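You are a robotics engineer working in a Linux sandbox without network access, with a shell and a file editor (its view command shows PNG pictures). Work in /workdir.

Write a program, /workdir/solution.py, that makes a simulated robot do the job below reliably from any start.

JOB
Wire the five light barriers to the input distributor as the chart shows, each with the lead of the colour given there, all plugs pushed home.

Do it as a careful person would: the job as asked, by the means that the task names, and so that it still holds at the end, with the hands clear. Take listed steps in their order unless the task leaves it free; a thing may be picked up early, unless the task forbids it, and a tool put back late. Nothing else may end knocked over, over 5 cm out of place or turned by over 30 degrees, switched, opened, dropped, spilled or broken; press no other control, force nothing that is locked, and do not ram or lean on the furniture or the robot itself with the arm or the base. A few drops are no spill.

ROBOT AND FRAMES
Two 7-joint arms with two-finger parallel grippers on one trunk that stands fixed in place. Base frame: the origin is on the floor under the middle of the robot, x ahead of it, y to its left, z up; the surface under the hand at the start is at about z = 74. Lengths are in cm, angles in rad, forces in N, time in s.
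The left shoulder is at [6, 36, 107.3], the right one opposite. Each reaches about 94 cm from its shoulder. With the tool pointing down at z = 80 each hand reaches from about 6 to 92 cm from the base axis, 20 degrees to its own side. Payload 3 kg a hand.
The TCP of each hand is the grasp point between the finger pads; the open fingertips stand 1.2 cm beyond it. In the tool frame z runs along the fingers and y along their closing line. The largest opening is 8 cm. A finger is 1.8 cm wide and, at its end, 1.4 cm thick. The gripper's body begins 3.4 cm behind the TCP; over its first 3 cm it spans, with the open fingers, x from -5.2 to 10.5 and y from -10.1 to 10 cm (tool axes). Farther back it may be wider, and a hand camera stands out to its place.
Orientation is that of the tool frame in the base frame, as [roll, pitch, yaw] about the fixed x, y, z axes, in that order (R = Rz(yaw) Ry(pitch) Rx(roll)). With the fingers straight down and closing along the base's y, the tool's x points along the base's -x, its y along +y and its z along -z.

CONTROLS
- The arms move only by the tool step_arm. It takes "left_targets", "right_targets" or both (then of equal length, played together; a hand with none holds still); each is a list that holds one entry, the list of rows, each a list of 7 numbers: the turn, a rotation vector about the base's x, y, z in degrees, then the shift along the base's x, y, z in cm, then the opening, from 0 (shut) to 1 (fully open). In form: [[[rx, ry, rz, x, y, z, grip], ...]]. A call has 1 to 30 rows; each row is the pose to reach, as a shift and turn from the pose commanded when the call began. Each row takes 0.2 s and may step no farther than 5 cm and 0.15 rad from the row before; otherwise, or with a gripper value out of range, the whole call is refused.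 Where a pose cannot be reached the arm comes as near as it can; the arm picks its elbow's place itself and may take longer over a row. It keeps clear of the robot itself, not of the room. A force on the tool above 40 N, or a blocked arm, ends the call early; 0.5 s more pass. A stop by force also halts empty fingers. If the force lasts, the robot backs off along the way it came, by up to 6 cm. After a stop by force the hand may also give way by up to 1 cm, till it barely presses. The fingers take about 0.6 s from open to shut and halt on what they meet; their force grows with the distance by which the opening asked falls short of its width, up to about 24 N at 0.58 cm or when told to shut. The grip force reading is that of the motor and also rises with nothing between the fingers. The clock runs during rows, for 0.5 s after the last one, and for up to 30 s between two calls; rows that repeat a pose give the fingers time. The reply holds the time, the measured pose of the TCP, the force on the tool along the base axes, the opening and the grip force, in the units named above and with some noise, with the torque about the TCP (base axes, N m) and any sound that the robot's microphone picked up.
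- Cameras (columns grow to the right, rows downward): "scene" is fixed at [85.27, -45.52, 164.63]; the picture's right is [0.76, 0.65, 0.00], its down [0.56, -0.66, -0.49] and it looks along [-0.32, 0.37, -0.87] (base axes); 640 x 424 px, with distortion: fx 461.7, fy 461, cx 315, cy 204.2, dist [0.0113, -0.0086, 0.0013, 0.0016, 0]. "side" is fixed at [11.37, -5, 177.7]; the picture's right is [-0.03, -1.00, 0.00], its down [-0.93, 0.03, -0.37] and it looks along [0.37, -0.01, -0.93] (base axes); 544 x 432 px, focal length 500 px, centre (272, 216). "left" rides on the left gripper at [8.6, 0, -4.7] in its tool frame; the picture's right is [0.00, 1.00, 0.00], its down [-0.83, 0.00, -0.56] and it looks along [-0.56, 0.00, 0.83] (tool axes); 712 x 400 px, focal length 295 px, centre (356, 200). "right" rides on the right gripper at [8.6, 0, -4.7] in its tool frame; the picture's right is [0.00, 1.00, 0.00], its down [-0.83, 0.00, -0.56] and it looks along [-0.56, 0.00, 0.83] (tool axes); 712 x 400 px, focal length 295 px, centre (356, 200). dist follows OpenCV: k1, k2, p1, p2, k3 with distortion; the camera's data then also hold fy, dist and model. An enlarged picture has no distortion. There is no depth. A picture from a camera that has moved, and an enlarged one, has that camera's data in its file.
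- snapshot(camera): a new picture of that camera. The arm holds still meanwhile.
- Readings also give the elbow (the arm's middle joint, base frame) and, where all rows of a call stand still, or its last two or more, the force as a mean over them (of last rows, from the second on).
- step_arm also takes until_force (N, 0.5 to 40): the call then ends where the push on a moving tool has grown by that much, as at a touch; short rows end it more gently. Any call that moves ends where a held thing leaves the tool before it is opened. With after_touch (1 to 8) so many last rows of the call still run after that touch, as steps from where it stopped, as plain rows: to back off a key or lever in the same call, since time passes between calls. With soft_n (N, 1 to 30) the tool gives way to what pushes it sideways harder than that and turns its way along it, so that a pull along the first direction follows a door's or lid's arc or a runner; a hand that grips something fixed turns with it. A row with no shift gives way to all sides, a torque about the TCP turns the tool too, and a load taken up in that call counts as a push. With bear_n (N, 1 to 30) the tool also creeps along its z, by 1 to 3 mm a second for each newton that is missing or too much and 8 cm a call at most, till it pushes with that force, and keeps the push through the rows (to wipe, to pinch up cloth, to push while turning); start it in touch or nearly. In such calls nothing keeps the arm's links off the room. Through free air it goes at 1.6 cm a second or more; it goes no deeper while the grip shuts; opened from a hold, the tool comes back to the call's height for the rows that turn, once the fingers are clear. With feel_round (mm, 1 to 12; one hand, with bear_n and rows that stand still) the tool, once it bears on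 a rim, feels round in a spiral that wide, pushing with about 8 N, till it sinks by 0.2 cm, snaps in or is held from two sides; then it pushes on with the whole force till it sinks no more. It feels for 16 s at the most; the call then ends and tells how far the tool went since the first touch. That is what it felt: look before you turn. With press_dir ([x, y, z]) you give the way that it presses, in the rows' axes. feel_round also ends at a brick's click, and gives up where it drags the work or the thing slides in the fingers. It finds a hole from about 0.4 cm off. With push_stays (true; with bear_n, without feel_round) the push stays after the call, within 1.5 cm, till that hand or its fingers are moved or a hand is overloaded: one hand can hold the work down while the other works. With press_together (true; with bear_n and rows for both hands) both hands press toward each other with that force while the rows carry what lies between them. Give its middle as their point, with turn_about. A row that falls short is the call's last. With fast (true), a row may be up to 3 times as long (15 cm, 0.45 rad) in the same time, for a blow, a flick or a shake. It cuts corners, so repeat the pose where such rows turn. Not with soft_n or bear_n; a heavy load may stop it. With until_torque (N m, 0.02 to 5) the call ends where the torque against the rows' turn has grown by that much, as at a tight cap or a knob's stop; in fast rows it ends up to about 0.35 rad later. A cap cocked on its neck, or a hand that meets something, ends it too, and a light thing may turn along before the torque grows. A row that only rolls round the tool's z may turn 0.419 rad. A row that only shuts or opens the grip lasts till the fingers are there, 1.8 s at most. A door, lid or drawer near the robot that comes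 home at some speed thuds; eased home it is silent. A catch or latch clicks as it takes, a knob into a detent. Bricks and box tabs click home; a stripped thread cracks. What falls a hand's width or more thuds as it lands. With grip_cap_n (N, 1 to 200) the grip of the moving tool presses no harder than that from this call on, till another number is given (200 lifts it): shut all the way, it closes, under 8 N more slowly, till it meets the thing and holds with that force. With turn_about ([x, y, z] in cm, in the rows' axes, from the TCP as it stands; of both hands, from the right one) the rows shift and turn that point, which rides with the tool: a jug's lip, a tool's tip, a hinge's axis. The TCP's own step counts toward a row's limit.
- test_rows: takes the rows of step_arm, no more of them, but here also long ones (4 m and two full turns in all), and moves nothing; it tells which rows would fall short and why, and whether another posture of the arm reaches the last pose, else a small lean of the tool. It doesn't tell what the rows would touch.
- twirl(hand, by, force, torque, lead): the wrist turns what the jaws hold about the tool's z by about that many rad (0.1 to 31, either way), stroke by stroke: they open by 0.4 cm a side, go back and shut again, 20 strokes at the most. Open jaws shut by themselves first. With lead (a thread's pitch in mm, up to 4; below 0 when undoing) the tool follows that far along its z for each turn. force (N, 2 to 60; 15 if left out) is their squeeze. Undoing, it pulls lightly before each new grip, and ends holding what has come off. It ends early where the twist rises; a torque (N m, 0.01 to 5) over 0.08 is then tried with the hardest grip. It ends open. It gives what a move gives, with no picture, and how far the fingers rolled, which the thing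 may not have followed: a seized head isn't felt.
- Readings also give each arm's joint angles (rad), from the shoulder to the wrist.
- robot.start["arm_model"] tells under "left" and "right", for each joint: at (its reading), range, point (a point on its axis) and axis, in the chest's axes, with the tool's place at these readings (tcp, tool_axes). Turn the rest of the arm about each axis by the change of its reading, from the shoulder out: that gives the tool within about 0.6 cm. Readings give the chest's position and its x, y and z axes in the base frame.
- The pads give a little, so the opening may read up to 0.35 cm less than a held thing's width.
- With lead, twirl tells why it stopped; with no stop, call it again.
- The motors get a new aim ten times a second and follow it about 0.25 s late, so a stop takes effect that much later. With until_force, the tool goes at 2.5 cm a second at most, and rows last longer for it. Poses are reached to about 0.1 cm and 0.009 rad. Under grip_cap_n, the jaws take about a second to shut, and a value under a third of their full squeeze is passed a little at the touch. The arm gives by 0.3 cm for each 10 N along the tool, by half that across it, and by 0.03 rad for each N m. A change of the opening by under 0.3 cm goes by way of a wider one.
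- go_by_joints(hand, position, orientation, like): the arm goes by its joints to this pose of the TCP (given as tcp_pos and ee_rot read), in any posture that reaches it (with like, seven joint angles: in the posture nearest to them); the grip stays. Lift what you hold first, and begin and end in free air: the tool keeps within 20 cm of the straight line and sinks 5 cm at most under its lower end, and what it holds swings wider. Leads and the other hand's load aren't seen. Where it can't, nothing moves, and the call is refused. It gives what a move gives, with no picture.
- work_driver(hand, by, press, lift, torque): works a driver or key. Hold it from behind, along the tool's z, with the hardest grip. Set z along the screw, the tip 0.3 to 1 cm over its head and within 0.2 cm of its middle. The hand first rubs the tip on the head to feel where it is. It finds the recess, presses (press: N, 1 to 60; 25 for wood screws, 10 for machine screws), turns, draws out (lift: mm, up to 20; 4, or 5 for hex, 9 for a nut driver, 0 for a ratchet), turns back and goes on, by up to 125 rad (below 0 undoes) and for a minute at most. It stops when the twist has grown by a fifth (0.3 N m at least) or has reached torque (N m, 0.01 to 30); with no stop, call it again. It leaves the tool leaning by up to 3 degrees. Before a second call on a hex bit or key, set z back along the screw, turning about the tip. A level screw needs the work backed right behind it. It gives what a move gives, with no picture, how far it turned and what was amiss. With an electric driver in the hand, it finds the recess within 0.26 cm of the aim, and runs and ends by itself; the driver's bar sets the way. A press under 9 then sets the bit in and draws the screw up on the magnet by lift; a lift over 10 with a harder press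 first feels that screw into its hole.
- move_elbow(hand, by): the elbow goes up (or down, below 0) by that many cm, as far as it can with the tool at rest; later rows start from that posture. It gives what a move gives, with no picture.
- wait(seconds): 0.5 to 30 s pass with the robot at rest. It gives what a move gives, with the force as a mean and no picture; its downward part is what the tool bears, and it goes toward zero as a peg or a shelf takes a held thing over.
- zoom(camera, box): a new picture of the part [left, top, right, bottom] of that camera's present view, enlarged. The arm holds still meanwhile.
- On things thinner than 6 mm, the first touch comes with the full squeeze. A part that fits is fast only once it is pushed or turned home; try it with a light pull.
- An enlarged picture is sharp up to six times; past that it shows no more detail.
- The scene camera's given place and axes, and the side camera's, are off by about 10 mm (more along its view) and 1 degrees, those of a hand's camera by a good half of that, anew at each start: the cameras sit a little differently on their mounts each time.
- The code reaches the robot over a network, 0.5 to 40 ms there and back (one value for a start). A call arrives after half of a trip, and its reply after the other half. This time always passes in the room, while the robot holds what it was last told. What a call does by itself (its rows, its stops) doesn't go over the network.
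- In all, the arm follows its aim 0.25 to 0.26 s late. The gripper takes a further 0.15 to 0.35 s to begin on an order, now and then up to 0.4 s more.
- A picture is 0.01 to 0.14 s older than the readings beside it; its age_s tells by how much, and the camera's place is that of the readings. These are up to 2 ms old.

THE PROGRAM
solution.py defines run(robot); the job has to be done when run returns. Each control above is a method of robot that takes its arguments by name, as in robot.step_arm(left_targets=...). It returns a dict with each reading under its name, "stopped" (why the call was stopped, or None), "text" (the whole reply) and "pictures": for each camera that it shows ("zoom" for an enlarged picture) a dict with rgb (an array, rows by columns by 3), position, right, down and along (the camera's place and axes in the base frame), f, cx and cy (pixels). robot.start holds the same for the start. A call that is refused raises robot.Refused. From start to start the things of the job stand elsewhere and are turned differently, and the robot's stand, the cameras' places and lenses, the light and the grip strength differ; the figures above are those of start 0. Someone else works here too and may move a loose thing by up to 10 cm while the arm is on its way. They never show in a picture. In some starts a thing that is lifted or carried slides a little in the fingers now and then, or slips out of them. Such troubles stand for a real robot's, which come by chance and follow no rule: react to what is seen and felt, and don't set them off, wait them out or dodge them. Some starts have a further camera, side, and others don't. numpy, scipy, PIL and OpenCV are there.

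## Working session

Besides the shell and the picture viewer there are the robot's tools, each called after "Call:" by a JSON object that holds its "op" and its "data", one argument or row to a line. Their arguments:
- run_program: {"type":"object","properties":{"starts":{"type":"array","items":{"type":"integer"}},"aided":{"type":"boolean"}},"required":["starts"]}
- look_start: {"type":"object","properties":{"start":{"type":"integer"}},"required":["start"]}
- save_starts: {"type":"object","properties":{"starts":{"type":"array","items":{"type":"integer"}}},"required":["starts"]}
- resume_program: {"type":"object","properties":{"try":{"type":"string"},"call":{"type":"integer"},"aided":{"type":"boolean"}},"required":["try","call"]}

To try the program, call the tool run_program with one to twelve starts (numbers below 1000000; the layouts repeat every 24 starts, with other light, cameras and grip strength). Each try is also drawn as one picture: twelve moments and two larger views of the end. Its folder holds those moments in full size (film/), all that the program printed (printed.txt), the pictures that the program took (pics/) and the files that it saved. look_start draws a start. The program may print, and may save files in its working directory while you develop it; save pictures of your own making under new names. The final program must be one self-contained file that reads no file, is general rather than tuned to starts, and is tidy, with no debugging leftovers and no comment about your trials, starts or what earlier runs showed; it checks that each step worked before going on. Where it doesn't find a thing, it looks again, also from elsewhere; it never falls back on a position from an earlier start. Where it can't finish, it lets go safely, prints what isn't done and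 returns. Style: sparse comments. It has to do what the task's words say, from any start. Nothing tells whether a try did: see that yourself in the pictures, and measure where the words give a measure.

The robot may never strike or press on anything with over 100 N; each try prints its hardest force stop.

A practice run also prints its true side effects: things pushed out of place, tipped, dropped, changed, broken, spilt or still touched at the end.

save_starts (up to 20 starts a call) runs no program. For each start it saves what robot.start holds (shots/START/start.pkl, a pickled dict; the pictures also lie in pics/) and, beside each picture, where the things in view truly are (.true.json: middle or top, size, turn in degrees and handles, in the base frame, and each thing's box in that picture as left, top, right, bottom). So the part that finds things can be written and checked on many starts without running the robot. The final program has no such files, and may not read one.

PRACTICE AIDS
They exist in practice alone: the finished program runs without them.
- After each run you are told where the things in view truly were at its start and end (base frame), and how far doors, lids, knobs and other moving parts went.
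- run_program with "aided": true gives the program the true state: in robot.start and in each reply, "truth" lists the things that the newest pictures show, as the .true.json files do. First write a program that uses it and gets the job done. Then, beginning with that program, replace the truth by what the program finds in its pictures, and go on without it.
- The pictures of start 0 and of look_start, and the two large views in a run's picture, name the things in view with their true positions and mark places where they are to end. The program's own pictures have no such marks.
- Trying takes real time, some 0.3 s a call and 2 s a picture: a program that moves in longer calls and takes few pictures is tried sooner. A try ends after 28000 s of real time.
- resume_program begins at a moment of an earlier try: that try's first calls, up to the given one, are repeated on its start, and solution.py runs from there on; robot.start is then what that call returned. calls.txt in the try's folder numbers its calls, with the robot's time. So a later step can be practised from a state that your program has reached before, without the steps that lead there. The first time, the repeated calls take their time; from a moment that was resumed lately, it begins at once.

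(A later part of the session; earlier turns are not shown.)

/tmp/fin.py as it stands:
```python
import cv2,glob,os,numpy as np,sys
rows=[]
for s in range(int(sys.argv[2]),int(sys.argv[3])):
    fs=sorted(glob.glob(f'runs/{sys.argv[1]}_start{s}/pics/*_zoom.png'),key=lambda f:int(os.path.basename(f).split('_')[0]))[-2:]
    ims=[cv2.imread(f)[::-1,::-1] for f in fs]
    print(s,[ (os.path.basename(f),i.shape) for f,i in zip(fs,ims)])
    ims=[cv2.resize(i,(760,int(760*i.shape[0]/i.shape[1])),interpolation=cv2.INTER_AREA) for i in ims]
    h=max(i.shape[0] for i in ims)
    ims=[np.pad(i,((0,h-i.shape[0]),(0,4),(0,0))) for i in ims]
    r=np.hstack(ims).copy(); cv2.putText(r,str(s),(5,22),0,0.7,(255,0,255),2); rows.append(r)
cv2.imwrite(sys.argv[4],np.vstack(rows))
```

View /workdir/view/f1.png

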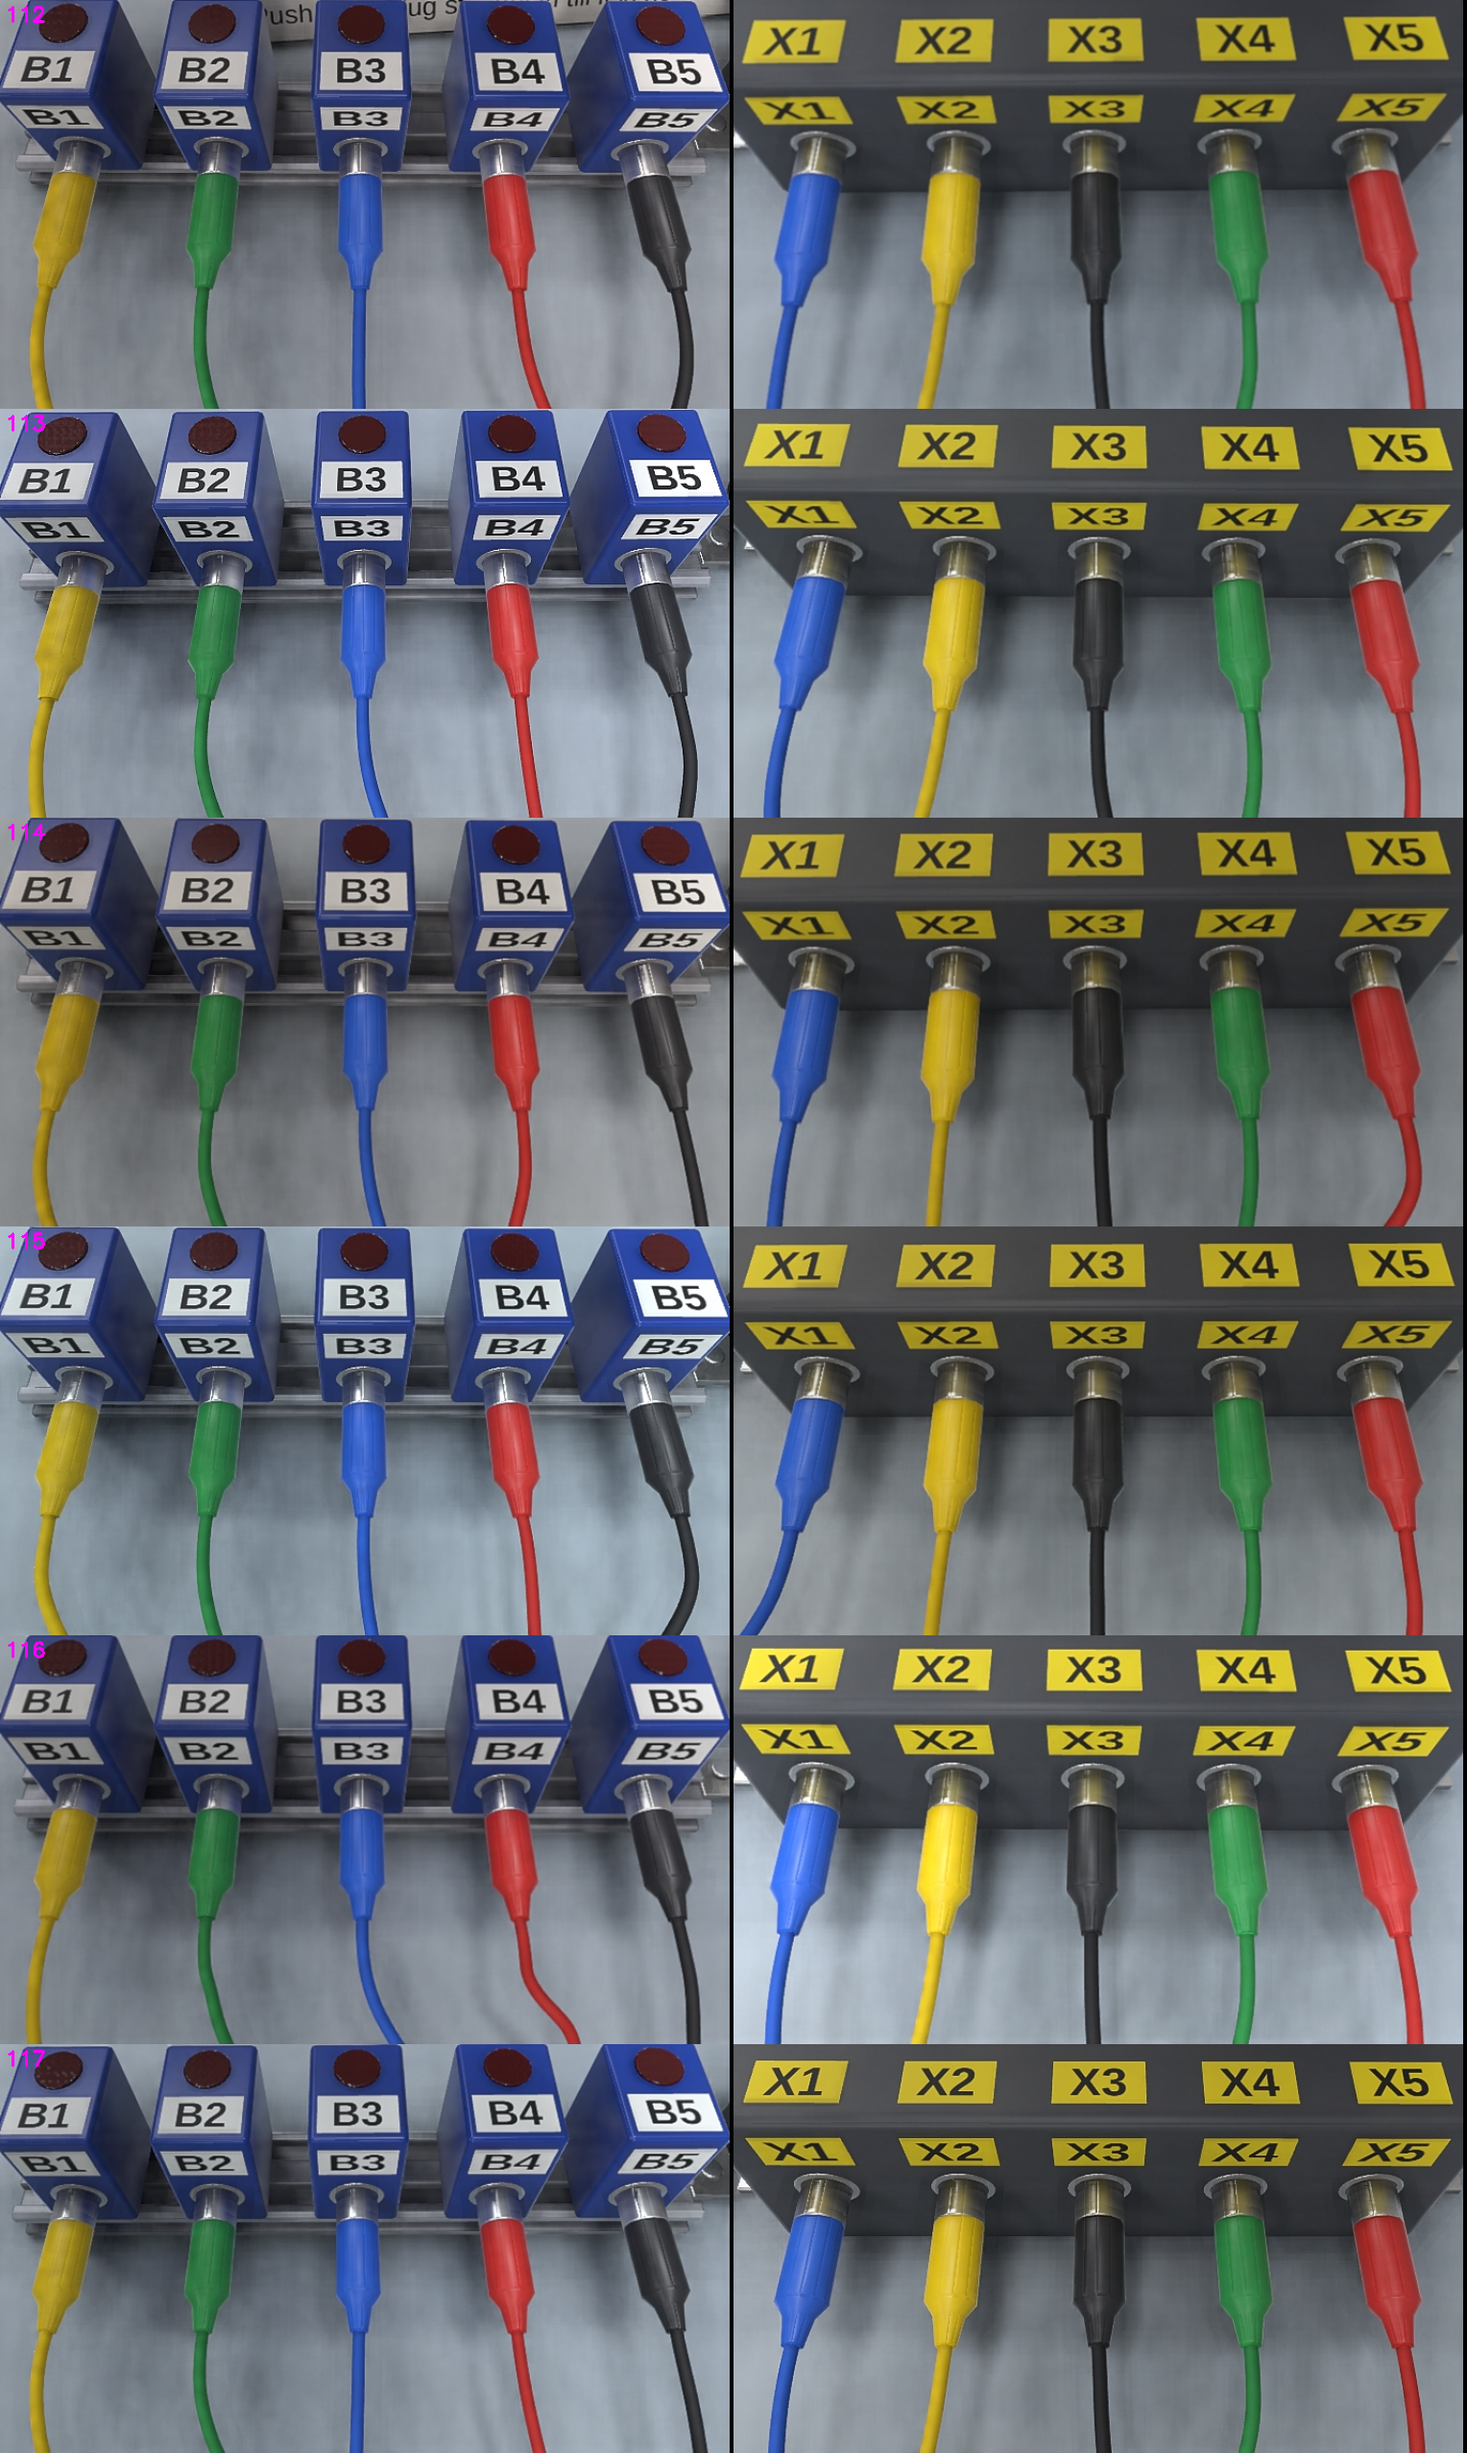

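View /workdir/view/f2.png

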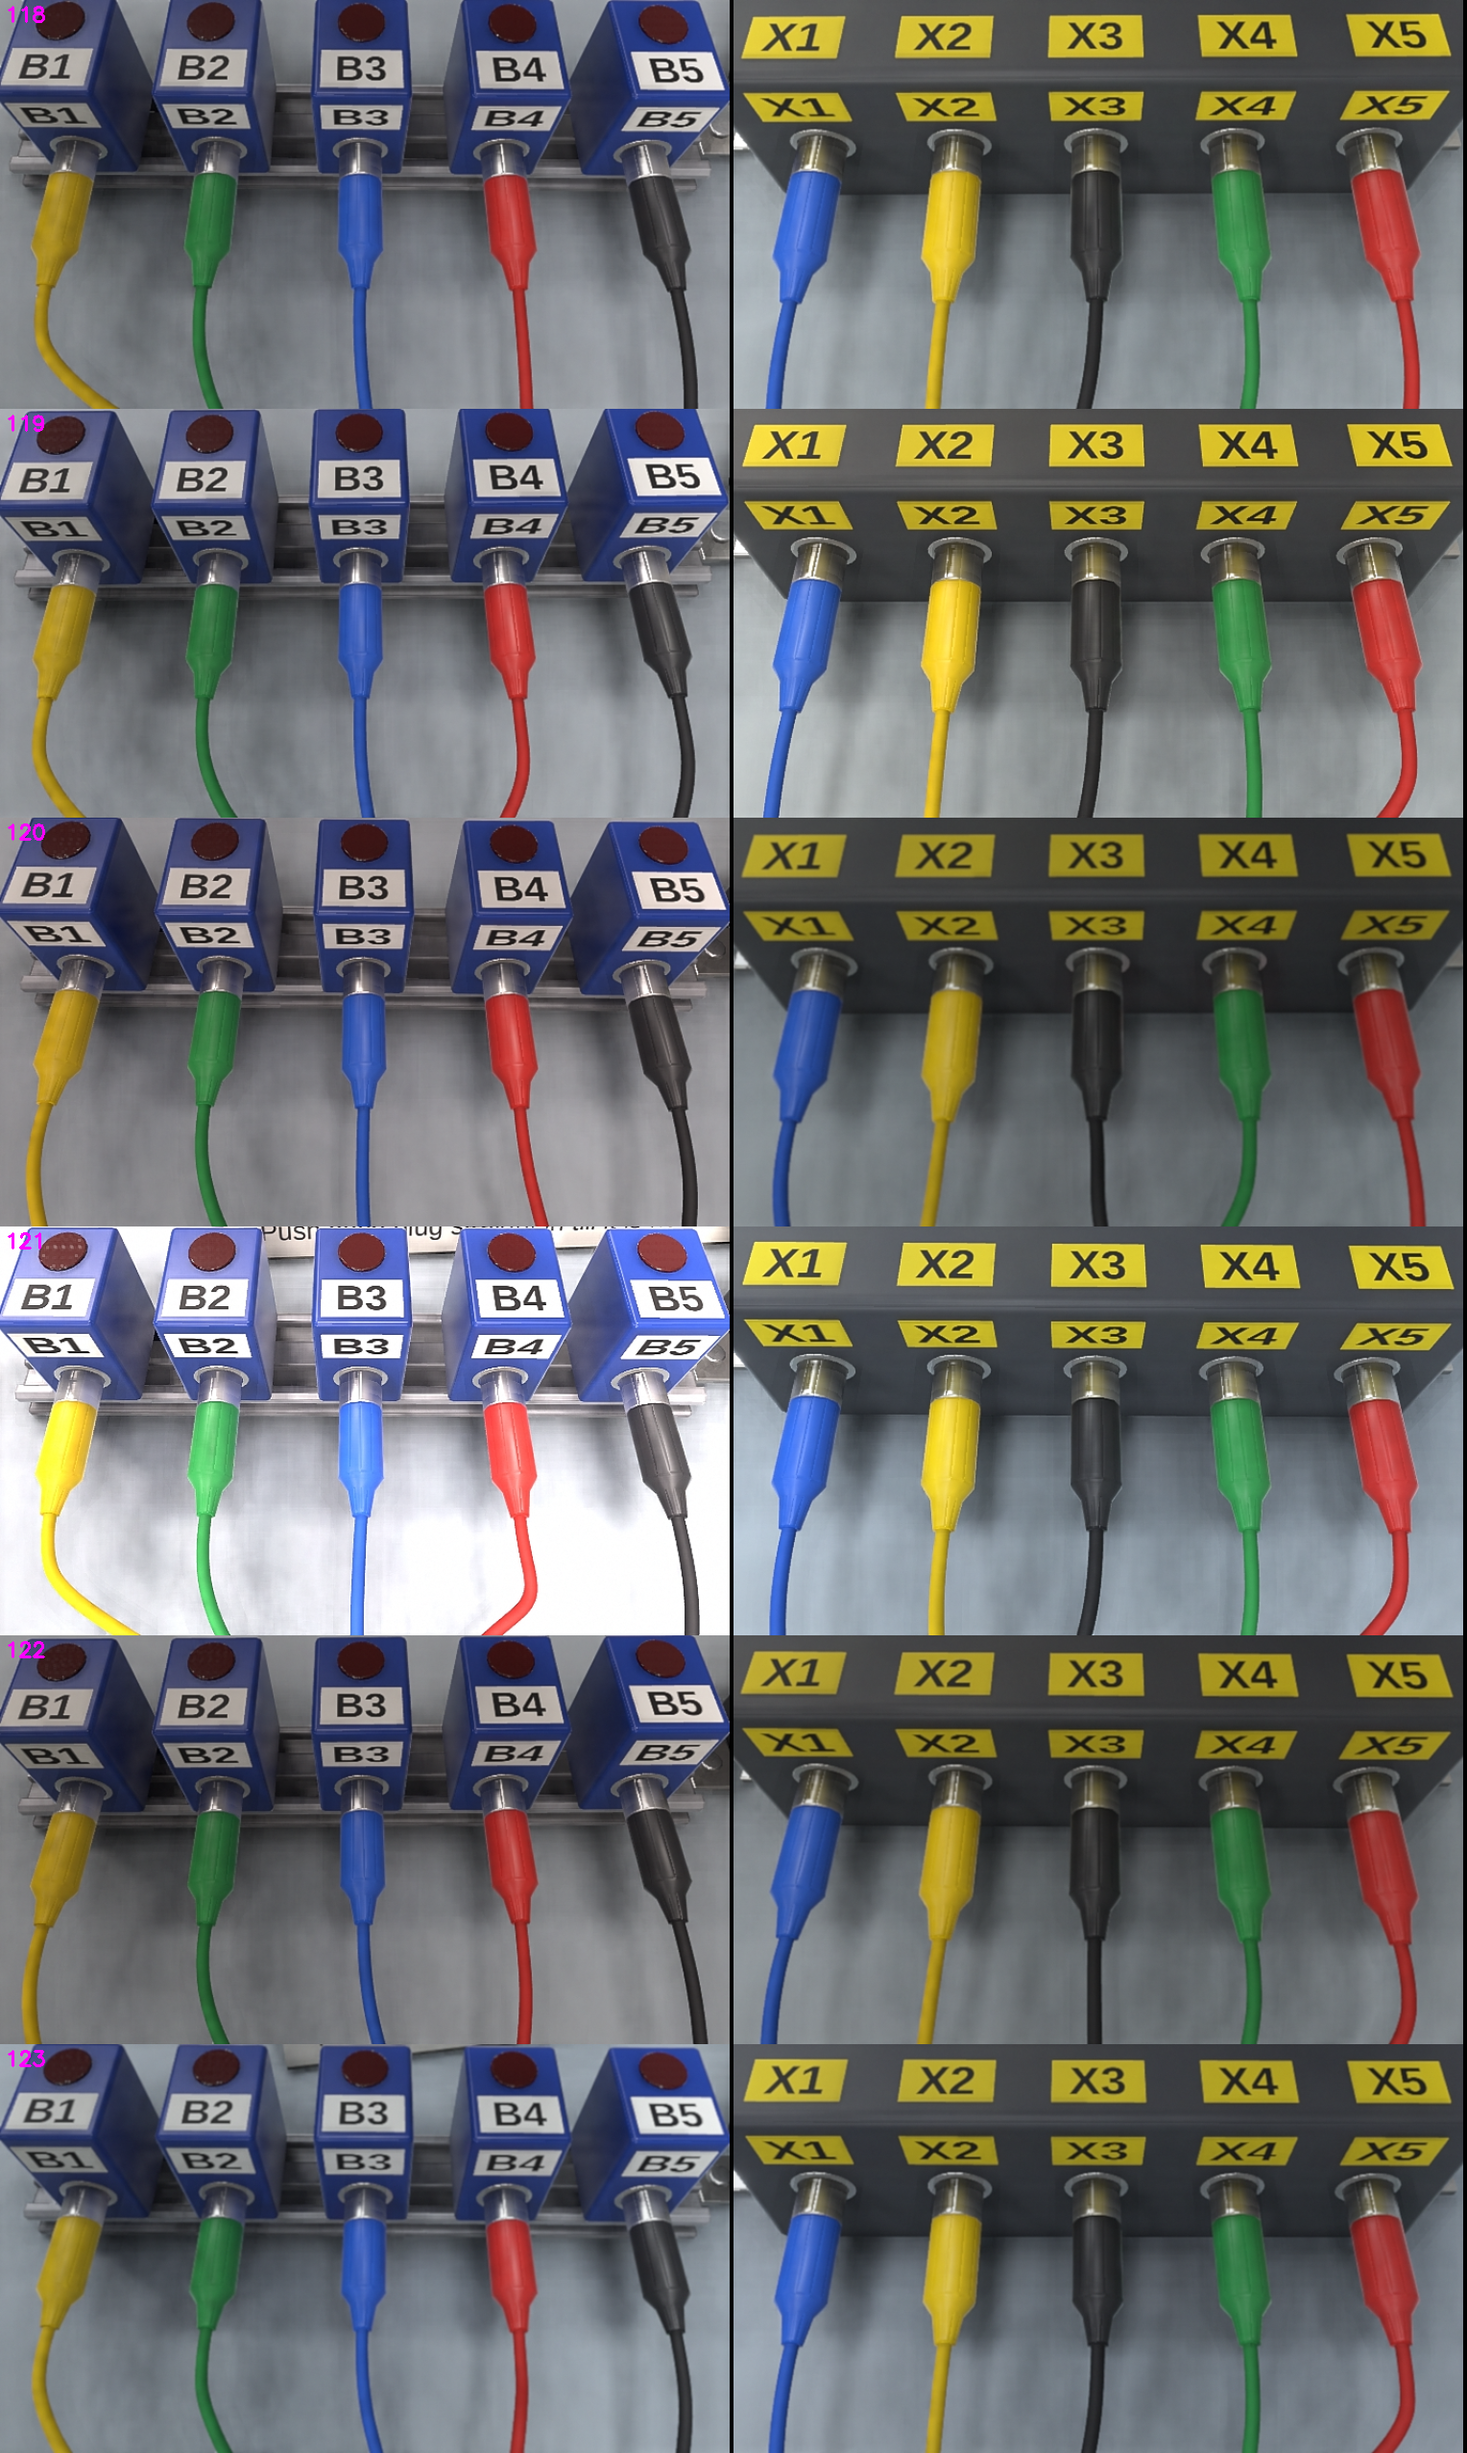

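```bash
cd /workdir; cat runs/033_start117/printed.txt; grep -n -i "stop\|force" runs/033_start117/calls.txt | head; grep -n "until_force\|touch=" solution.py | head -30; cmp solution.py runs/033_start117/solution.py && echo same
```

```text
Trying again: stopped in row 5 (left hand): the force on the tool changed by as much as was asked; the commanded pose now lies on the row's line, as far along as the tool got.
All ten plugs are home.
1473:        self.arms.reach(grasp.hand, *goals, step=step, **({'until_force': 5} if self.seated else {}), **options)
1489:        touched = arms.move(hand, *slowing, step=0.3, until_force=4)
1491:            touched = arms.move(hand, pose, step=0.05, until_force=4)
1559:        self.arms.move(grasp.hand, pose, step=0.1, until_force=4)
1574:        self.arms.move(grasp.hand, here.shifted(3 * tow.plug.direction).raised_to(5), step=1.0, until_force=4)
1612:        arms.move(hand, home.shifted(-0.3 * socket.direction), step=0.2, until_force=2)
1634:            arms.move(hand, grasp.short_of(here, 2), step=0.5, until_force=14)
1699:            if not arms.move(hand, low.raised_to(32), until_force=3):
1701:            arms.move(hand, low, Pose(low.place, low.angles[0] + swing, 0, roll), low, until_force=8)
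1714:                arms.move(hand, arms.pose(hand).raised_to(2.0), step=0.3, until_force=4)
same
```

Call:
{"op": "run_program", "data": {
  "starts": [124,125,126,127,128,129,130,131,132,133,134,135]
}}

```text
start 124: the program ran to its end; ended at 800 s after 487 calls; force stops 1, the hardest at 40 N; side effects: none; picture: runs/034_start124/film.png
truly, at the start (base frame, cm): yellow lead middle [68.6, 7.7, 74.4]; yellow plug middle [64.1, 35.0, 74.7], turned 6.0 degrees; yellow plug middle [73.8, -19.5, 74.7], turned -172.0 degrees; green lead middle [71.6, -3.3, 74.3]; green plug middle [74.2, 24.2, 74.7], turned -9.0 degrees; green plug middle [68.5, -30.9, 74.7], turned 171.0 degrees; blue lead middle [53.5, 6.9, 74.5]; blue plug middle [57.8, 34.2, 74.7], turned 173.0 degrees; blue plug middle [50.2, -20.3, 74.7], turned -6.0 degrees; red lead middle [60.4, -9.4, 74.3]; red plug middle [61.5, 18.2, 74.7], turned -2.0 degrees; red plug middle [59.1, -37.0, 74.7], turned 178.0 degrees; black lead middle [52.0, -12.9, 74.3]; black plug middle [53.3, 14.6, 74.7], turned -8.0 degrees; black plug middle [50.2, -40.5, 74.7], turned 177.0 degrees; wiring chart middle [93.5, -8.0, 87.3], turned -89.0 degrees
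truly, at the end (base frame, cm): yellow lead middle [61.9, 0.6, 76.3]; yellow plug middle [73.6, 19.0, 78.2], turned -85.0 degrees; yellow plug middle [73.6, -14.2, 78.2], turned -98.0 degrees; green lead middle [62.6, -3.9, 75.7]; green plug middle [73.6, 14.0, 78.2], turned 88.0 degrees; green plug middle [73.6, -22.6, 78.2], turned -92.0 degrees; blue lead middle [60.0, -3.4, 75.8]; blue plug middle [73.6, 9.0, 78.2], turned -66.0 degrees; blue plug middle [73.6, -10.0, 78.2], turned 91.0 degrees; red lead middle [61.8, -8.8, 75.8]; red plug middle [73.6, 4.0, 78.1], turned 76.0 degrees; red plug middle [73.6, -26.8, 78.2], turned -93.0 degrees; black lead middle [59.2, -10.3, 75.8]; black plug middle [73.6, -1.0, 78.2], turned -89.0 degrees; black plug middle [73.6, -18.4, 78.2], turned -92.0 degrees
Trying again: stopped in row 1 (right hand): the held thing left the tool; the commanded pose is now the measured one.
All ten plugs are home.

start 125: the program ran to its end; ended at 649 s after 386 calls; force stops 0; side effects: none; picture: runs/034_start125/film.png
truly, at the start (base frame, cm): yellow lead middle [64.4, -9.8, 74.3]; yellow plug middle [65.4, 17.8, 74.7], turned -9.0 degrees; yellow plug middle [65.1, -37.4, 74.7], turned 179.0 degrees; green lead middle [67.6, 4.9, 74.3]; green plug middle [69.5, 32.4, 74.7], turned -8.0 degrees; green plug middle [66.2, -22.5, 74.7], turned -175.0 degrees; blue lead middle [49.9, -3.7, 74.3]; blue plug middle [50.6, 23.9, 74.7], turned -2.0 degrees; blue plug middle [48.8, -31.3, 74.7], turned 178.0 degrees; red lead middle [69.4, -1.6, 74.4]; red plug middle [63.2, 25.0, 74.7], turned 5.0 degrees; red plug middle [69.6, -27.6, 74.7], turned 152.0 degrees; black lead middle [58.1, 8.1, 74.3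]; black plug middle [60.8, 35.6, 74.7], turned -6.0 degrees; black plug middle [55.1, -19.4, 74.7], turned 174.0 degrees
truly, at the end (base frame, cm): yellow lead middle [62.2, 5.7, 75.9]; yellow plug middle [73.6, 24.0, 78.2], turned -90.0 degrees; yellow plug middle [73.6, -9.2, 78.2], turned -90.0 degrees; green lead middle [62.6, 0.5, 75.8]; green plug middle [73.6, 19.0, 78.2], turned -89.0 degrees; green plug middle [73.6, -17.6, 78.2], turned -89.0 degrees; blue lead middle [59.7, 1.7, 75.9]; blue plug middle [73.6, 14.0, 78.2], turned -89.0 degrees; blue plug middle [73.6, -5.0, 78.2], turned -90.0 degrees; red lead middle [62.5, -4.3, 75.6]; red plug middle [73.6, 9.0, 78.2], turned 90.0 degrees; red plug middle [73.6, -21.8, 78.2], turned -91.0 degrees; black lead middle [59.2, -5.6, 76.0]; black plug middle [73.6, 4.0, 78.2], turned -92.0 degrees; black plug middle [73.6, -13.4, 78.2], turned -85.0 degrees
All ten plugs are home.

start 126: the program ran to its end; ended at 785 s after 475 calls; force stops 0; side effects: none; picture: runs/034_start126/film.png
truly, at the start (base frame, cm): yellow lead middle [56.2, 5.2, 74.3]; yellow plug middle [51.5, 32.4, 74.7], turned 9.0 degrees; yellow plug middle [60.4, -22.1, 74.7], turned -176.0 degrees; green lead middle [56.5, -15.7, 74.4]; green plug middle [58.5, 11.6, 74.7], turned 0.0 degrees; green plug middle [56.1, -43.0, 74.7], turned 177.0 degrees; blue lead middle [41.7, 4.8, 74.4]; blue plug middle [44.8, 32.2, 74.7], turned -7.0 degrees; blue plug middle [38.3, -22.6, 74.7], turned 173.0 degrees; red lead middle [50.6, -3.6, 74.3]; red plug middle [50.3, 24.0, 74.7], turned 0.0 degrees; red plug middle [50.6, -31.3, 74.7], turned -180.0 degrees; black lead middle [41.5, -1.4, 74.3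]; black plug middle [38.2, 26.0, 74.7], turned 7.0 degrees; black plug middle [44.5, -28.9, 74.7], turned -173.0 degrees; wiring chart middle [84.5, -6.6, 87.3], turned -90.0 degrees
truly, at the end (base frame, cm): yellow lead middle [52.3, 0.1, 76.0]; yellow plug middle [63.7, 19.0, 78.2], turned -90.0 degrees; yellow plug middle [63.6, -14.2, 78.2], turned -90.0 degrees; green lead middle [52.5, -4.1, 75.8]; green plug middle [63.7, 14.0, 78.2], turned -89.0 degrees; green plug middle [63.6, -22.6, 78.2], turned -90.0 degrees; blue lead middle [49.4, -2.2, 75.7]; blue plug middle [63.7, 9.0, 78.2], turned 89.0 degrees; blue plug middle [63.6, -10.0, 78.2], turned -92.0 degrees; red lead middle [53.3, -7.7, 75.8]; red plug middle [63.6, 4.0, 78.2], turned 82.0 degrees; red plug middle [63.6, -26.8, 78.2], turned -90.0 degrees; black lead middle [50.7, -5.8, 76.0]; black plug middle [63.6, -1.0, 78.2], turned -89.0 degrees; black plug middle [63.6, -18.4, 78.2], turned 90.0 degrees
Trying again: the lead slipped out of the fingers.
All ten plugs are home.

start 127: the program ran to its end; ended at 732 s after 416 calls; force stops 0; side effects: none; picture: runs/034_start127/film.png
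truly, at the start (base frame, cm): yellow lead middle [57.3, 6.8, 74.3]; yellow plug middle [58.2, 34.4, 74.7], turned -2.0 degrees; yellow plug middle [56.5, -20.8, 74.7], turned -180.0 degrees; green lead middle [64.2, -4.3, 74.4]; green plug middle [70.5, 22.6, 74.7], turned -20.0 degrees; green plug middle [57.5, -31.1, 74.7], turned 162.0 degrees; blue lead middle [56.0, 5.9, 74.4]; blue plug middle [50.3, 32.9, 74.7], turned -169.0 degrees; blue plug middle [64.1, -20.3, 74.7], turned 24.0 degrees; red lead middle [69.5, -12.0, 74.3]; red plug middle [73.4, 15.3, 74.7], turned 165.0 degrees; red plug middle [68.0, -39.7, 74.7], turned -3.0 degrees; black lead middle [54.6, -7.1, 74.3]; black plug middle [56.3, 20.5, 74.7], turned -12.0 degrees; black plug middle [54.9, -34.7, 74.7], turned -179.0 degrees
truly, at the end (base frame, cm): yellow lead middle [62.0, 5.9, 75.8]; yellow plug middle [73.7, 24.0, 78.2], turned -89.0 degrees; yellow plug middle [73.6, -9.2, 78.2], turned -91.0 degrees; green lead middle [62.5, 0.7, 76.0]; green plug middle [73.7, 19.0, 78.2], turned 87.0 degrees; green plug middle [73.6, -17.6, 78.2], turned -90.0 degrees; blue lead middle [60.3, 0.8, 76.3]; blue plug middle [73.7, 14.0, 78.2], turned 48.0 degrees; blue plug middle [73.6, -5.0, 78.2], turned -90.0 degrees; red lead middle [62.7, -3.4, 75.8]; red plug middle [73.6, 9.0, 78.2], turned 89.0 degrees; red plug middle [73.6, -21.8, 78.2], turned -90.0 degrees; black lead middle [60.5, -1.6, 75.8]; black plug middle [73.6, 4.0, 78.2], turned -90.0 degrees; black plug middle [73.6, -13.4, 78.2], turned 90.0 degrees
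All ten plugs are home.

start 128: the program ran to its end; ended at 971 s after 576 calls; force stops 0; side effects: none; picture: runs/034_start128/film.png
truly, at the start (base frame, cm): yellow lead middle [58.9, 6.8, 74.3]; yellow plug middle [57.5, 34.4, 74.7], turned 3.0 degrees; yellow plug middle [60.0, -20.8, 74.7], turned -177.0 degrees; green lead middle [71.6, -4.1, 74.3]; green plug middle [74.2, 23.4, 74.7], turned -6.0 degrees; green plug middle [71.3, -31.7, 74.7], turned -175.0 degrees; blue lead middle [54.9, 9.1, 74.3]; blue plug middle [53.6, 36.7, 74.7], turned 2.0 degrees; blue plug middle [55.8, -18.5, 74.7], turned -178.0 degrees; red lead middle [70.3, 8.4, 74.4]; red plug middle [68.7, 36.0, 74.7], turned -176.0 degrees; red plug middle [72.8, -19.0, 74.7], turned 3.0 degrees; black lead middle [64.8, -1.2, 74.3]; black plug middle [63.6, 26.4, 74.7], turned 2.0 degrees; black plug middle [65.8, -28.8, 74.7], turned -178.0 degrees
truly, at the end (base frame, cm): yellow lead middle [62.7, 5.0, 76.7]; yellow plug middle [73.6, 23.9, 78.2], turned -89.0 degrees; yellow plug middle [73.6, -9.2, 78.2], turned -91.0 degrees; green lead middle [62.3, 0.2, 76.0]; green plug middle [73.6, 19.0, 78.2], turned -90.0 degrees; green plug middle [73.6, -17.6, 78.2], turned -89.0 degrees; blue lead middle [59.8, 1.6, 75.9]; blue plug middle [73.7, 14.0, 78.2], turned -89.0 degrees; blue plug middle [73.6, -5.0, 78.2], turned -94.0 degrees; red lead middle [61.7, -5.5, 75.7]; red plug middle [73.6, 9.0, 78.2], turned -85.0 degrees; red plug middle [73.6, -21.8, 78.2], turned -91.0 degrees; black lead middle [61.9, -1.5, 75.9]; black plug middle [73.6, 4.0, 78.2], turned -90.0 degrees; black plug middle [73.6, -13.4, 78.2], turned 165.0 degrees
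Trying again: the fingers did not close on the lead.
All ten plugs are home.

start 129: the program ran to its end; ended at 798 s after 498 calls; force stops 0; side effects: none; picture: runs/034_start129/film.png
truly, at the start (base frame, cm): yellow lead middle [54.5, -19.0, 74.3]; yellow plug middle [53.8, 8.6, 74.7], turned 175.0 degrees; yellow plug middle [54.9, -46.7, 74.7], turned -4.0 degrees; green lead middle [65.0, -20.9, 74.3]; green plug middle [64.0, 6.7, 74.7], turned 2.0 degrees; green plug middle [65.7, -48.6, 74.7], turned -178.0 degrees; blue lead middle [48.1, -10.4, 74.3]; blue plug middle [43.9, 16.9, 74.7], turned 12.0 degrees; blue plug middle [48.7, -38.0, 74.7], turned 173.0 degrees; red lead middle [54.9, -22.4, 74.4]; red plug middle [60.0, 4.6, 74.7], turned -12.0 degrees; red plug middle [47.9, -49.1, 74.7], turned 167.0 degrees; black lead middle [52.0, -10.7, 74.5]; black plug middle [56.8, 16.2, 74.7], turned -9.0 degrees; black plug middle [46.9, -37.6, 74.7], turned 176.0 degrees
truly, at the end (base frame, cm): yellow lead middle [56.6, -3.4, 75.7]; yellow plug middle [68.6, 14.0, 78.2], turned -86.0 degrees; yellow plug middle [68.6, -19.2, 78.2], turned 91.0 degrees; green lead middle [57.6, -9.5, 75.7]; green plug middle [68.6, 9.0, 78.2], turned -87.0 degrees; green plug middle [68.6, -27.6, 78.2], turned -91.0 degrees; blue lead middle [54.9, -8.4, 75.7]; blue plug middle [68.6, 4.0, 78.2], turned -44.0 degrees; blue plug middle [68.6, -15.0, 78.2], turned -96.0 degrees; red lead middle [58.2, -13.2, 76.1]; red plug middle [68.6, -1.0, 78.2], turned -90.0 degrees; red plug middle [68.6, -31.8, 78.1], turned 90.0 degrees; black lead middle [60.3, -13.0, 75.6]; black plug middle [68.6, -6.0, 78.2], turned -89.0 degrees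; black plug middle [68.6, -23.4, 78.2], turned -90.0 degrees
All ten plugs are home.

start 130: the program ran to its end; ended at 729 s after 433 calls; force stops 0; side effects: none; picture: runs/034_start130/film.png
truly, at the start (base frame, cm): yellow lead middle [58.6, -3.7, 74.3]; yellow plug middle [58.3, 24.0, 74.7], turned 0.0 degrees; yellow plug middle [58.6, -31.3, 74.7], turned -180.0 degrees; green lead middle [65.4, -11.0, 74.3]; green plug middle [65.2, 16.6, 74.7], turned 0.0 degrees; green plug middle [65.1, -38.7, 74.7], turned 178.0 degrees; blue lead middle [53.4, 8.7, 74.4]; blue plug middle [55.1, 36.2, 74.7], turned -4.0 degrees; blue plug middle [51.0, -18.8, 74.7], turned 176.0 degrees; red lead middle [68.0, 0.0, 74.3]; red plug middle [70.9, 27.5, 74.7], turned -6.0 degrees; red plug middle [61.9, -26.8, 74.7], turned 158.0 degrees; black lead middle [53.4, -0.1, 74.3]; black plug middle [51.3, 27.4, 74.7], turned 4.0 degrees; black plug middle [55.1, -27.7, 74.7], turned -176.0 degrees
truly, at the end (base frame, cm): yellow lead middle [62.1, 5.6, 75.9]; yellow plug middle [73.6, 24.0, 78.2], turned -90.0 degrees; yellow plug middle [73.6, -9.2, 78.2], turned -88.0 degrees; green lead middle [62.6, 1.1, 75.7]; green plug middle [73.6, 19.0, 78.2], turned -89.0 degrees; green plug middle [73.6, -17.6, 78.2], turned -91.0 degrees; blue lead middle [59.5, 2.5, 75.8]; blue plug middle [73.6, 14.0, 78.2], turned -86.0 degrees; blue plug middle [73.6, -5.0, 78.2], turned -91.0 degrees; red lead middle [62.7, -3.1, 75.9]; red plug middle [73.6, 9.0, 78.2], turned 90.0 degrees; red plug middle [73.6, -21.8, 78.2], turned 89.0 degrees; black lead middle [59.2, -5.0, 76.0]; black plug middle [73.6, 4.0, 78.2], turned -87.0 degrees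; black plug middle [73.6, -13.4, 78.2], turned -89.0 degrees
All ten plugs are home.

start 131: the program ran to its end; ended at 719 s after 410 calls; force stops 0; side effects: none; picture: runs/034_start131/film.png
truly, at the start (base frame, cm): yellow lead middle [61.9, 4.7, 74.3]; yellow plug middle [65.0, 32.2, 74.7], turned -7.0 degrees; yellow plug middle [58.5, -22.7, 74.7], turned 173.0 degrees; green lead middle [71.4, -7.9, 74.3]; green plug middle [70.7, 19.7, 74.7], turned 1.0 degrees; green plug middle [71.8, -35.6, 74.7], turned -179.0 degrees; blue lead middle [49.8, -3.4, 74.3]; blue plug middle [50.0, 24.2, 74.7], turned -1.0 degrees; blue plug middle [49.3, -31.1, 74.7], turned 179.0 degrees; red lead middle [66.2, -15.8, 74.3]; red plug middle [65.2, 11.8, 74.7], turned 2.0 degrees; red plug middle [66.8, -43.5, 74.7], turned -178.0 degrees; black lead middle [56.2, -16.5, 74.3]; black plug middle [54.5, 11.1, 74.7], turned 3.0 degrees; black plug middle [57.5, -44.1, 74.7], turned -177.0 degrees
truly, at the end (base frame, cm): yellow lead middle [61.5, 1.8, 75.8]; yellow plug middle [73.7, 19.0, 78.2], turned -90.0 degrees; yellow plug middle [73.6, -14.2, 78.2], turned -94.0 degrees; green lead middle [62.5, -4.7, 75.9]; green plug middle [73.6, 14.0, 78.2], turned -90.0 degrees; green plug middle [73.6, -22.6, 78.2], turned -91.0 degrees; blue lead middle [59.5, -2.6, 75.8]; blue plug middle [73.6, 9.0, 78.2], turned 82.0 degrees; blue plug middle [73.6, -10.0, 78.2], turned -92.0 degrees; red lead middle [62.5, -8.7, 75.8]; red plug middle [73.6, 4.0, 78.2], turned -90.0 degrees; red plug middle [73.7, -26.8, 78.2], turned -90.0 degrees; black lead middle [59.4, -9.8, 76.1]; black plug middle [73.6, -1.0, 78.2], turned 83.0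 degrees; black plug middle [73.6, -18.4, 78.2], turned -88.0 degrees
All ten plugs are home.

start 132: the program ran to its end; ended at 626 s after 372 calls; force stops 0; side effects: none; picture: runs/034_start132/film.png
truly, at the start (base frame, cm): yellow lead middle [63.3, 1.4, 74.3]; yellow plug middle [62.7, 29.0, 74.7], turned 1.0 degrees; yellow plug middle [63.5, -26.2, 74.7], turned -179.0 degrees; green lead middle [74.0, -15.8, 74.3]; green plug middle [73.2, 11.7, 74.7], turned 1.0 degrees; green plug middle [74.2, -43.3, 74.7], turned -179.0 degrees; blue lead middle [54.8, 1.4, 74.3]; blue plug middle [54.3, 29.0, 74.7], turned 1.0 degrees; blue plug middle [55.0, -26.3, 74.7], turned -179.0 degrees; red lead middle [73.5, -14.7, 74.4]; red plug middle [68.3, 12.5, 74.7], turned 7.0 degrees; red plug middle [78.8, -41.8, 74.7], turned -172.0 degrees; black lead middle [61.4, -11.3, 74.3]; black plug middle [58.7, 16.2, 74.7], turned 5.0 degrees; black plug middle [63.8, -38.8, 74.7], turned -175.0 degrees
truly, at the end (base frame, cm): yellow lead middle [67.6, -0.1, 76.0]; yellow plug middle [78.7, 19.0, 78.2], turned -90.0 degrees; yellow plug middle [78.6, -14.2, 78.2], turned -91.0 degrees; green lead middle [67.4, -4.4, 76.1]; green plug middle [78.7, 14.0, 78.2], turned -90.0 degrees; green plug middle [78.6, -22.6, 78.2], turned -91.0 degrees; blue lead middle [64.3, 0.0, 75.8]; blue plug middle [78.7, 9.0, 78.2], turned -89.0 degrees; blue plug middle [78.6, -10.0, 78.1], turned -95.0 degrees; red lead middle [66.3, -12.7, 75.7]; red plug middle [78.6, 4.0, 78.2], turned -87.0 degrees; red plug middle [78.6, -26.8, 78.2], turned -91.0 degrees; black lead middle [64.7, -6.5, 76.1]; black plug middle [78.6, -1.0, 78.2], turned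 -87.0 degrees; black plug middle [78.6, -18.4, 78.2], turned -91.0 degrees
All ten plugs are home.

start 133: the program ran to its end; ended at 722 s after 422 calls; force stops 0; side effects: none; picture: runs/034_start133/film.png
truly, at the start (base frame, cm): yellow lead middle [49.9, 8.0, 74.3]; yellow plug middle [50.5, 35.5, 74.7], turned -3.0 degrees; yellow plug middle [49.5, -19.3, 74.7], turned 168.0 degrees; green lead middle [60.0, 5.8, 74.4]; green plug middle [65.0, 32.5, 74.7], turned -1.0 degrees; green plug middle [55.8, -21.0, 74.7], turned 173.0 degrees; blue lead middle [41.8, 7.4, 74.3]; blue plug middle [41.4, 35.1, 74.7], turned 0.0 degrees; blue plug middle [41.8, -20.2, 74.7], turned -180.0 degrees; red lead middle [61.1, -8.6, 74.3]; red plug middle [59.9, 18.9, 74.7], turned -1.0 degrees; red plug middle [60.4, -36.1, 74.7], turned 179.0 degrees; black lead middle [48.7, 1.3, 74.4]; black plug middle [51.7, 28.4, 74.7], turned 2.0 degrees; black plug middle [47.7, -25.8, 74.7], turned -171.0 degrees; wiring chart middle [86.3, -1.5, 87.3], turned -96.0 degrees
truly, at the end (base frame, cm): yellow lead middle [53.0, 4.5, 76.0]; yellow plug middle [63.7, 24.0, 78.2], turned -90.0 degrees; yellow plug middle [63.6, -9.2, 78.2], turned -91.0 degrees; green lead middle [52.3, 0.5, 76.5]; green plug middle [63.6, 19.0, 78.2], turned -94.0 degrees; green plug middle [63.6, -17.6, 78.2], turned 92.0 degrees; blue lead middle [49.6, 3.7, 75.7]; blue plug middle [63.6, 14.0, 78.2], turned -89.0 degrees; blue plug middle [63.6, -5.0, 78.2], turned -91.0 degrees; red lead middle [51.5, -4.6, 76.1]; red plug middle [63.7, 9.0, 78.2], turned -90.0 degrees; red plug middle [63.6, -21.8, 78.2], turned -94.0 degrees; black lead middle [50.4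, -1.0, 75.8]; black plug middle [63.6, 4.0, 78.2], turned 88.0 degrees; black plug middle [63.6, -13.4, 78.2], turned -90.0 degrees
All ten plugs are home.

start 134: the program ran to its end; ended at 919 s after 546 calls; force stops 0; side effects: none; picture: runs/034_start134/film.png
truly, at the start (base frame, cm): yellow lead middle [64.9, -20.9, 74.4]; yellow plug middle [66.6, 6.6, 74.7], turned -5.0 degrees; yellow plug middle [61.7, -48.3, 74.7], turned 168.0 degrees; green lead middle [67.3, -2.6, 74.4]; green plug middle [69.1, 24.9, 74.7], turned -5.0 degrees; green plug middle [64.9, -30.1, 74.7], turned 174.0 degrees; blue lead middle [49.6, -3.2, 74.3]; blue plug middle [52.4, 24.3, 74.7], turned -6.0 degrees; blue plug middle [46.4, -30.7, 74.7], turned 174.0 degrees; red lead middle [63.1, -10.3, 74.3]; red plug middle [64.7, 17.2, 74.7], turned -3.0 degrees; red plug middle [55.9, -36.6, 74.7], turned 151.0 degrees; black lead middle [55.1, -10.1, 74.3]; black plug middle [59.2, 17.2, 74.7], turned -9.0 degrees; black plug middle [50.6, -37.4, 74.7], turned 171.0 degrees; sticky notes middle [94.5, 20.0, 74.5], turned -102.0 degrees
truly, at the end (base frame, cm): yellow lead middle [56.8, -4.2, 75.8]; yellow plug middle [68.6, 14.0, 78.2], turned -89.0 degrees; yellow plug middle [68.6, -19.2, 78.2], turned -91.0 degrees; green lead middle [57.6, -9.3, 76.1]; green plug middle [68.6, 9.0, 78.2], turned -89.0 degrees; green plug middle [68.6, -27.6, 78.2], turned -90.0 degrees; blue lead middle [54.6, -7.9, 75.9]; blue plug middle [68.6, 4.0, 78.2], turned -86.0 degrees; blue plug middle [68.6, -15.0, 78.2], turned -90.0 degrees; red lead middle [56.3, -14.9, 75.9]; red plug middle [68.6, -1.0, 78.2], turned -89.0 degrees; red plug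 middle [68.6, -31.8, 78.2], turned -91.0 degrees; black lead middle [56.4, -12.3, 75.8]; black plug middle [68.6, -6.0, 78.2], turned 113.0 degrees; black plug middle [68.6, -23.4, 78.2], turned -90.0 degrees
Trying again: the other green plug did not come free.
Trying again: stopped in row 10 (right hand): the force on the tool changed by as much as was asked; the commanded pose now lies on the row's line, as far along as the tool got.
All ten plugs are home.

start 135: the program ran to its end; ended at 730 s after 438 calls; force stops 0; side effects: none; picture: runs/034_start135/film.png
truly, at the start (base frame, cm): yellow lead middle [70.5, 1.3, 74.5]; yellow plug middle [64.2, 28.2, 74.7], turned -170.0 degrees; yellow plug middle [76.9, -25.4, 74.7], turned 3.0 degrees; green lead middle [71.5, -20.5, 74.3]; green plug middle [73.0, 6.8, 74.7], turned 9.0 degrees; green plug middle [68.6, -47.9, 74.7], turned 174.0 degrees; blue lead middle [55.3, -2.5, 74.3]; blue plug middle [55.8, 25.2, 74.7], turned -1.0 degrees; blue plug middle [54.5, -30.1, 74.7], turned 179.0 degrees; red lead middle [66.1, -17.7, 74.3]; red plug middle [66.7, 9.9, 74.7], turned 0.0 degrees; red plug middle [64.8, -45.3, 74.7], turned 178.0 degrees; black lead middle [66.1, 0.8, 74.3]; black plug middle [70.2, 28.0, 74.7], turned -1.0 degrees; black plug middle [61.0, -26.3, 74.7], turned 170.0 degrees
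truly, at the end (base frame, cm): yellow lead middle [67.3, -4.6, 76.2]; yellow plug middle [78.7, 14.0, 78.2], turned -89.0 degrees; yellow plug middle [78.6, -19.2, 78.2], turned 87.0 degrees; green lead middle [67.5, -8.7, 76.0]; green plug middle [78.6, 9.0, 78.2], turned -90.0 degrees; green plug middle [78.6, -27.6, 78.2], turned -90.0 degrees; blue lead middle [65.3, -8.9, 75.8]; blue plug middle [78.6, 4.0, 78.2], turned -90.0 degrees; blue plug middle [78.6, -15.0, 78.2], turned -92.0 degrees; red lead middle [66.3, -15.2, 75.7]; red plug middle [78.6, -1.0, 78.2], turned -90.0 degrees; red plug middle [78.6, -31.8, 78.2], turned -88.0 degrees; black lead middle [65.5, -11.5, 75.8]; black plug middle [78.6, -6.0, 78.3], turned -96.0 degrees; black plug middle [78.6, -23.4, 78.2], turned 92.0 degrees
All ten plugs are home.
```

```bash
cd /workdir; cmp solution.py runs/034_start124/solution.py && echo same; python3 /tmp/fin.py 034 124 130 view/f1.png >/dev/null; python3 /tmp/fin.py 034 130 136 view/f2.png > /dev/null; for s in 124 126 128 134; do echo == $s; cat runs/034_start$s/printed.txt; done; ls runs/034_start124/film
```

```text
same
== 124
Trying again: stopped in row 1 (right hand): the held thing left the tool; the commanded pose is now the measured one.
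All ten plugs are home.
== 126
Trying again: the lead slipped out of the fingers.
All ten plugs are home.
== 128
Trying again: the fingers did not close on the lead.
All ten plugs are home.
== 134
Trying again: the other green plug did not come free.
Trying again: stopped in row 10 (right hand): the force on the tool changed by as much as was asked; the commanded pose now lies on the row's line, as far along as the tool got.
All ten plugs are home.
00_0s.png
01_41s.png
02_66s.png
03_105s.png
04_135s.png
05_194s.png
06_243s.png
07_337s.png
08_419s.png
09_582s.png
10_687s.png
11_800s.png
```

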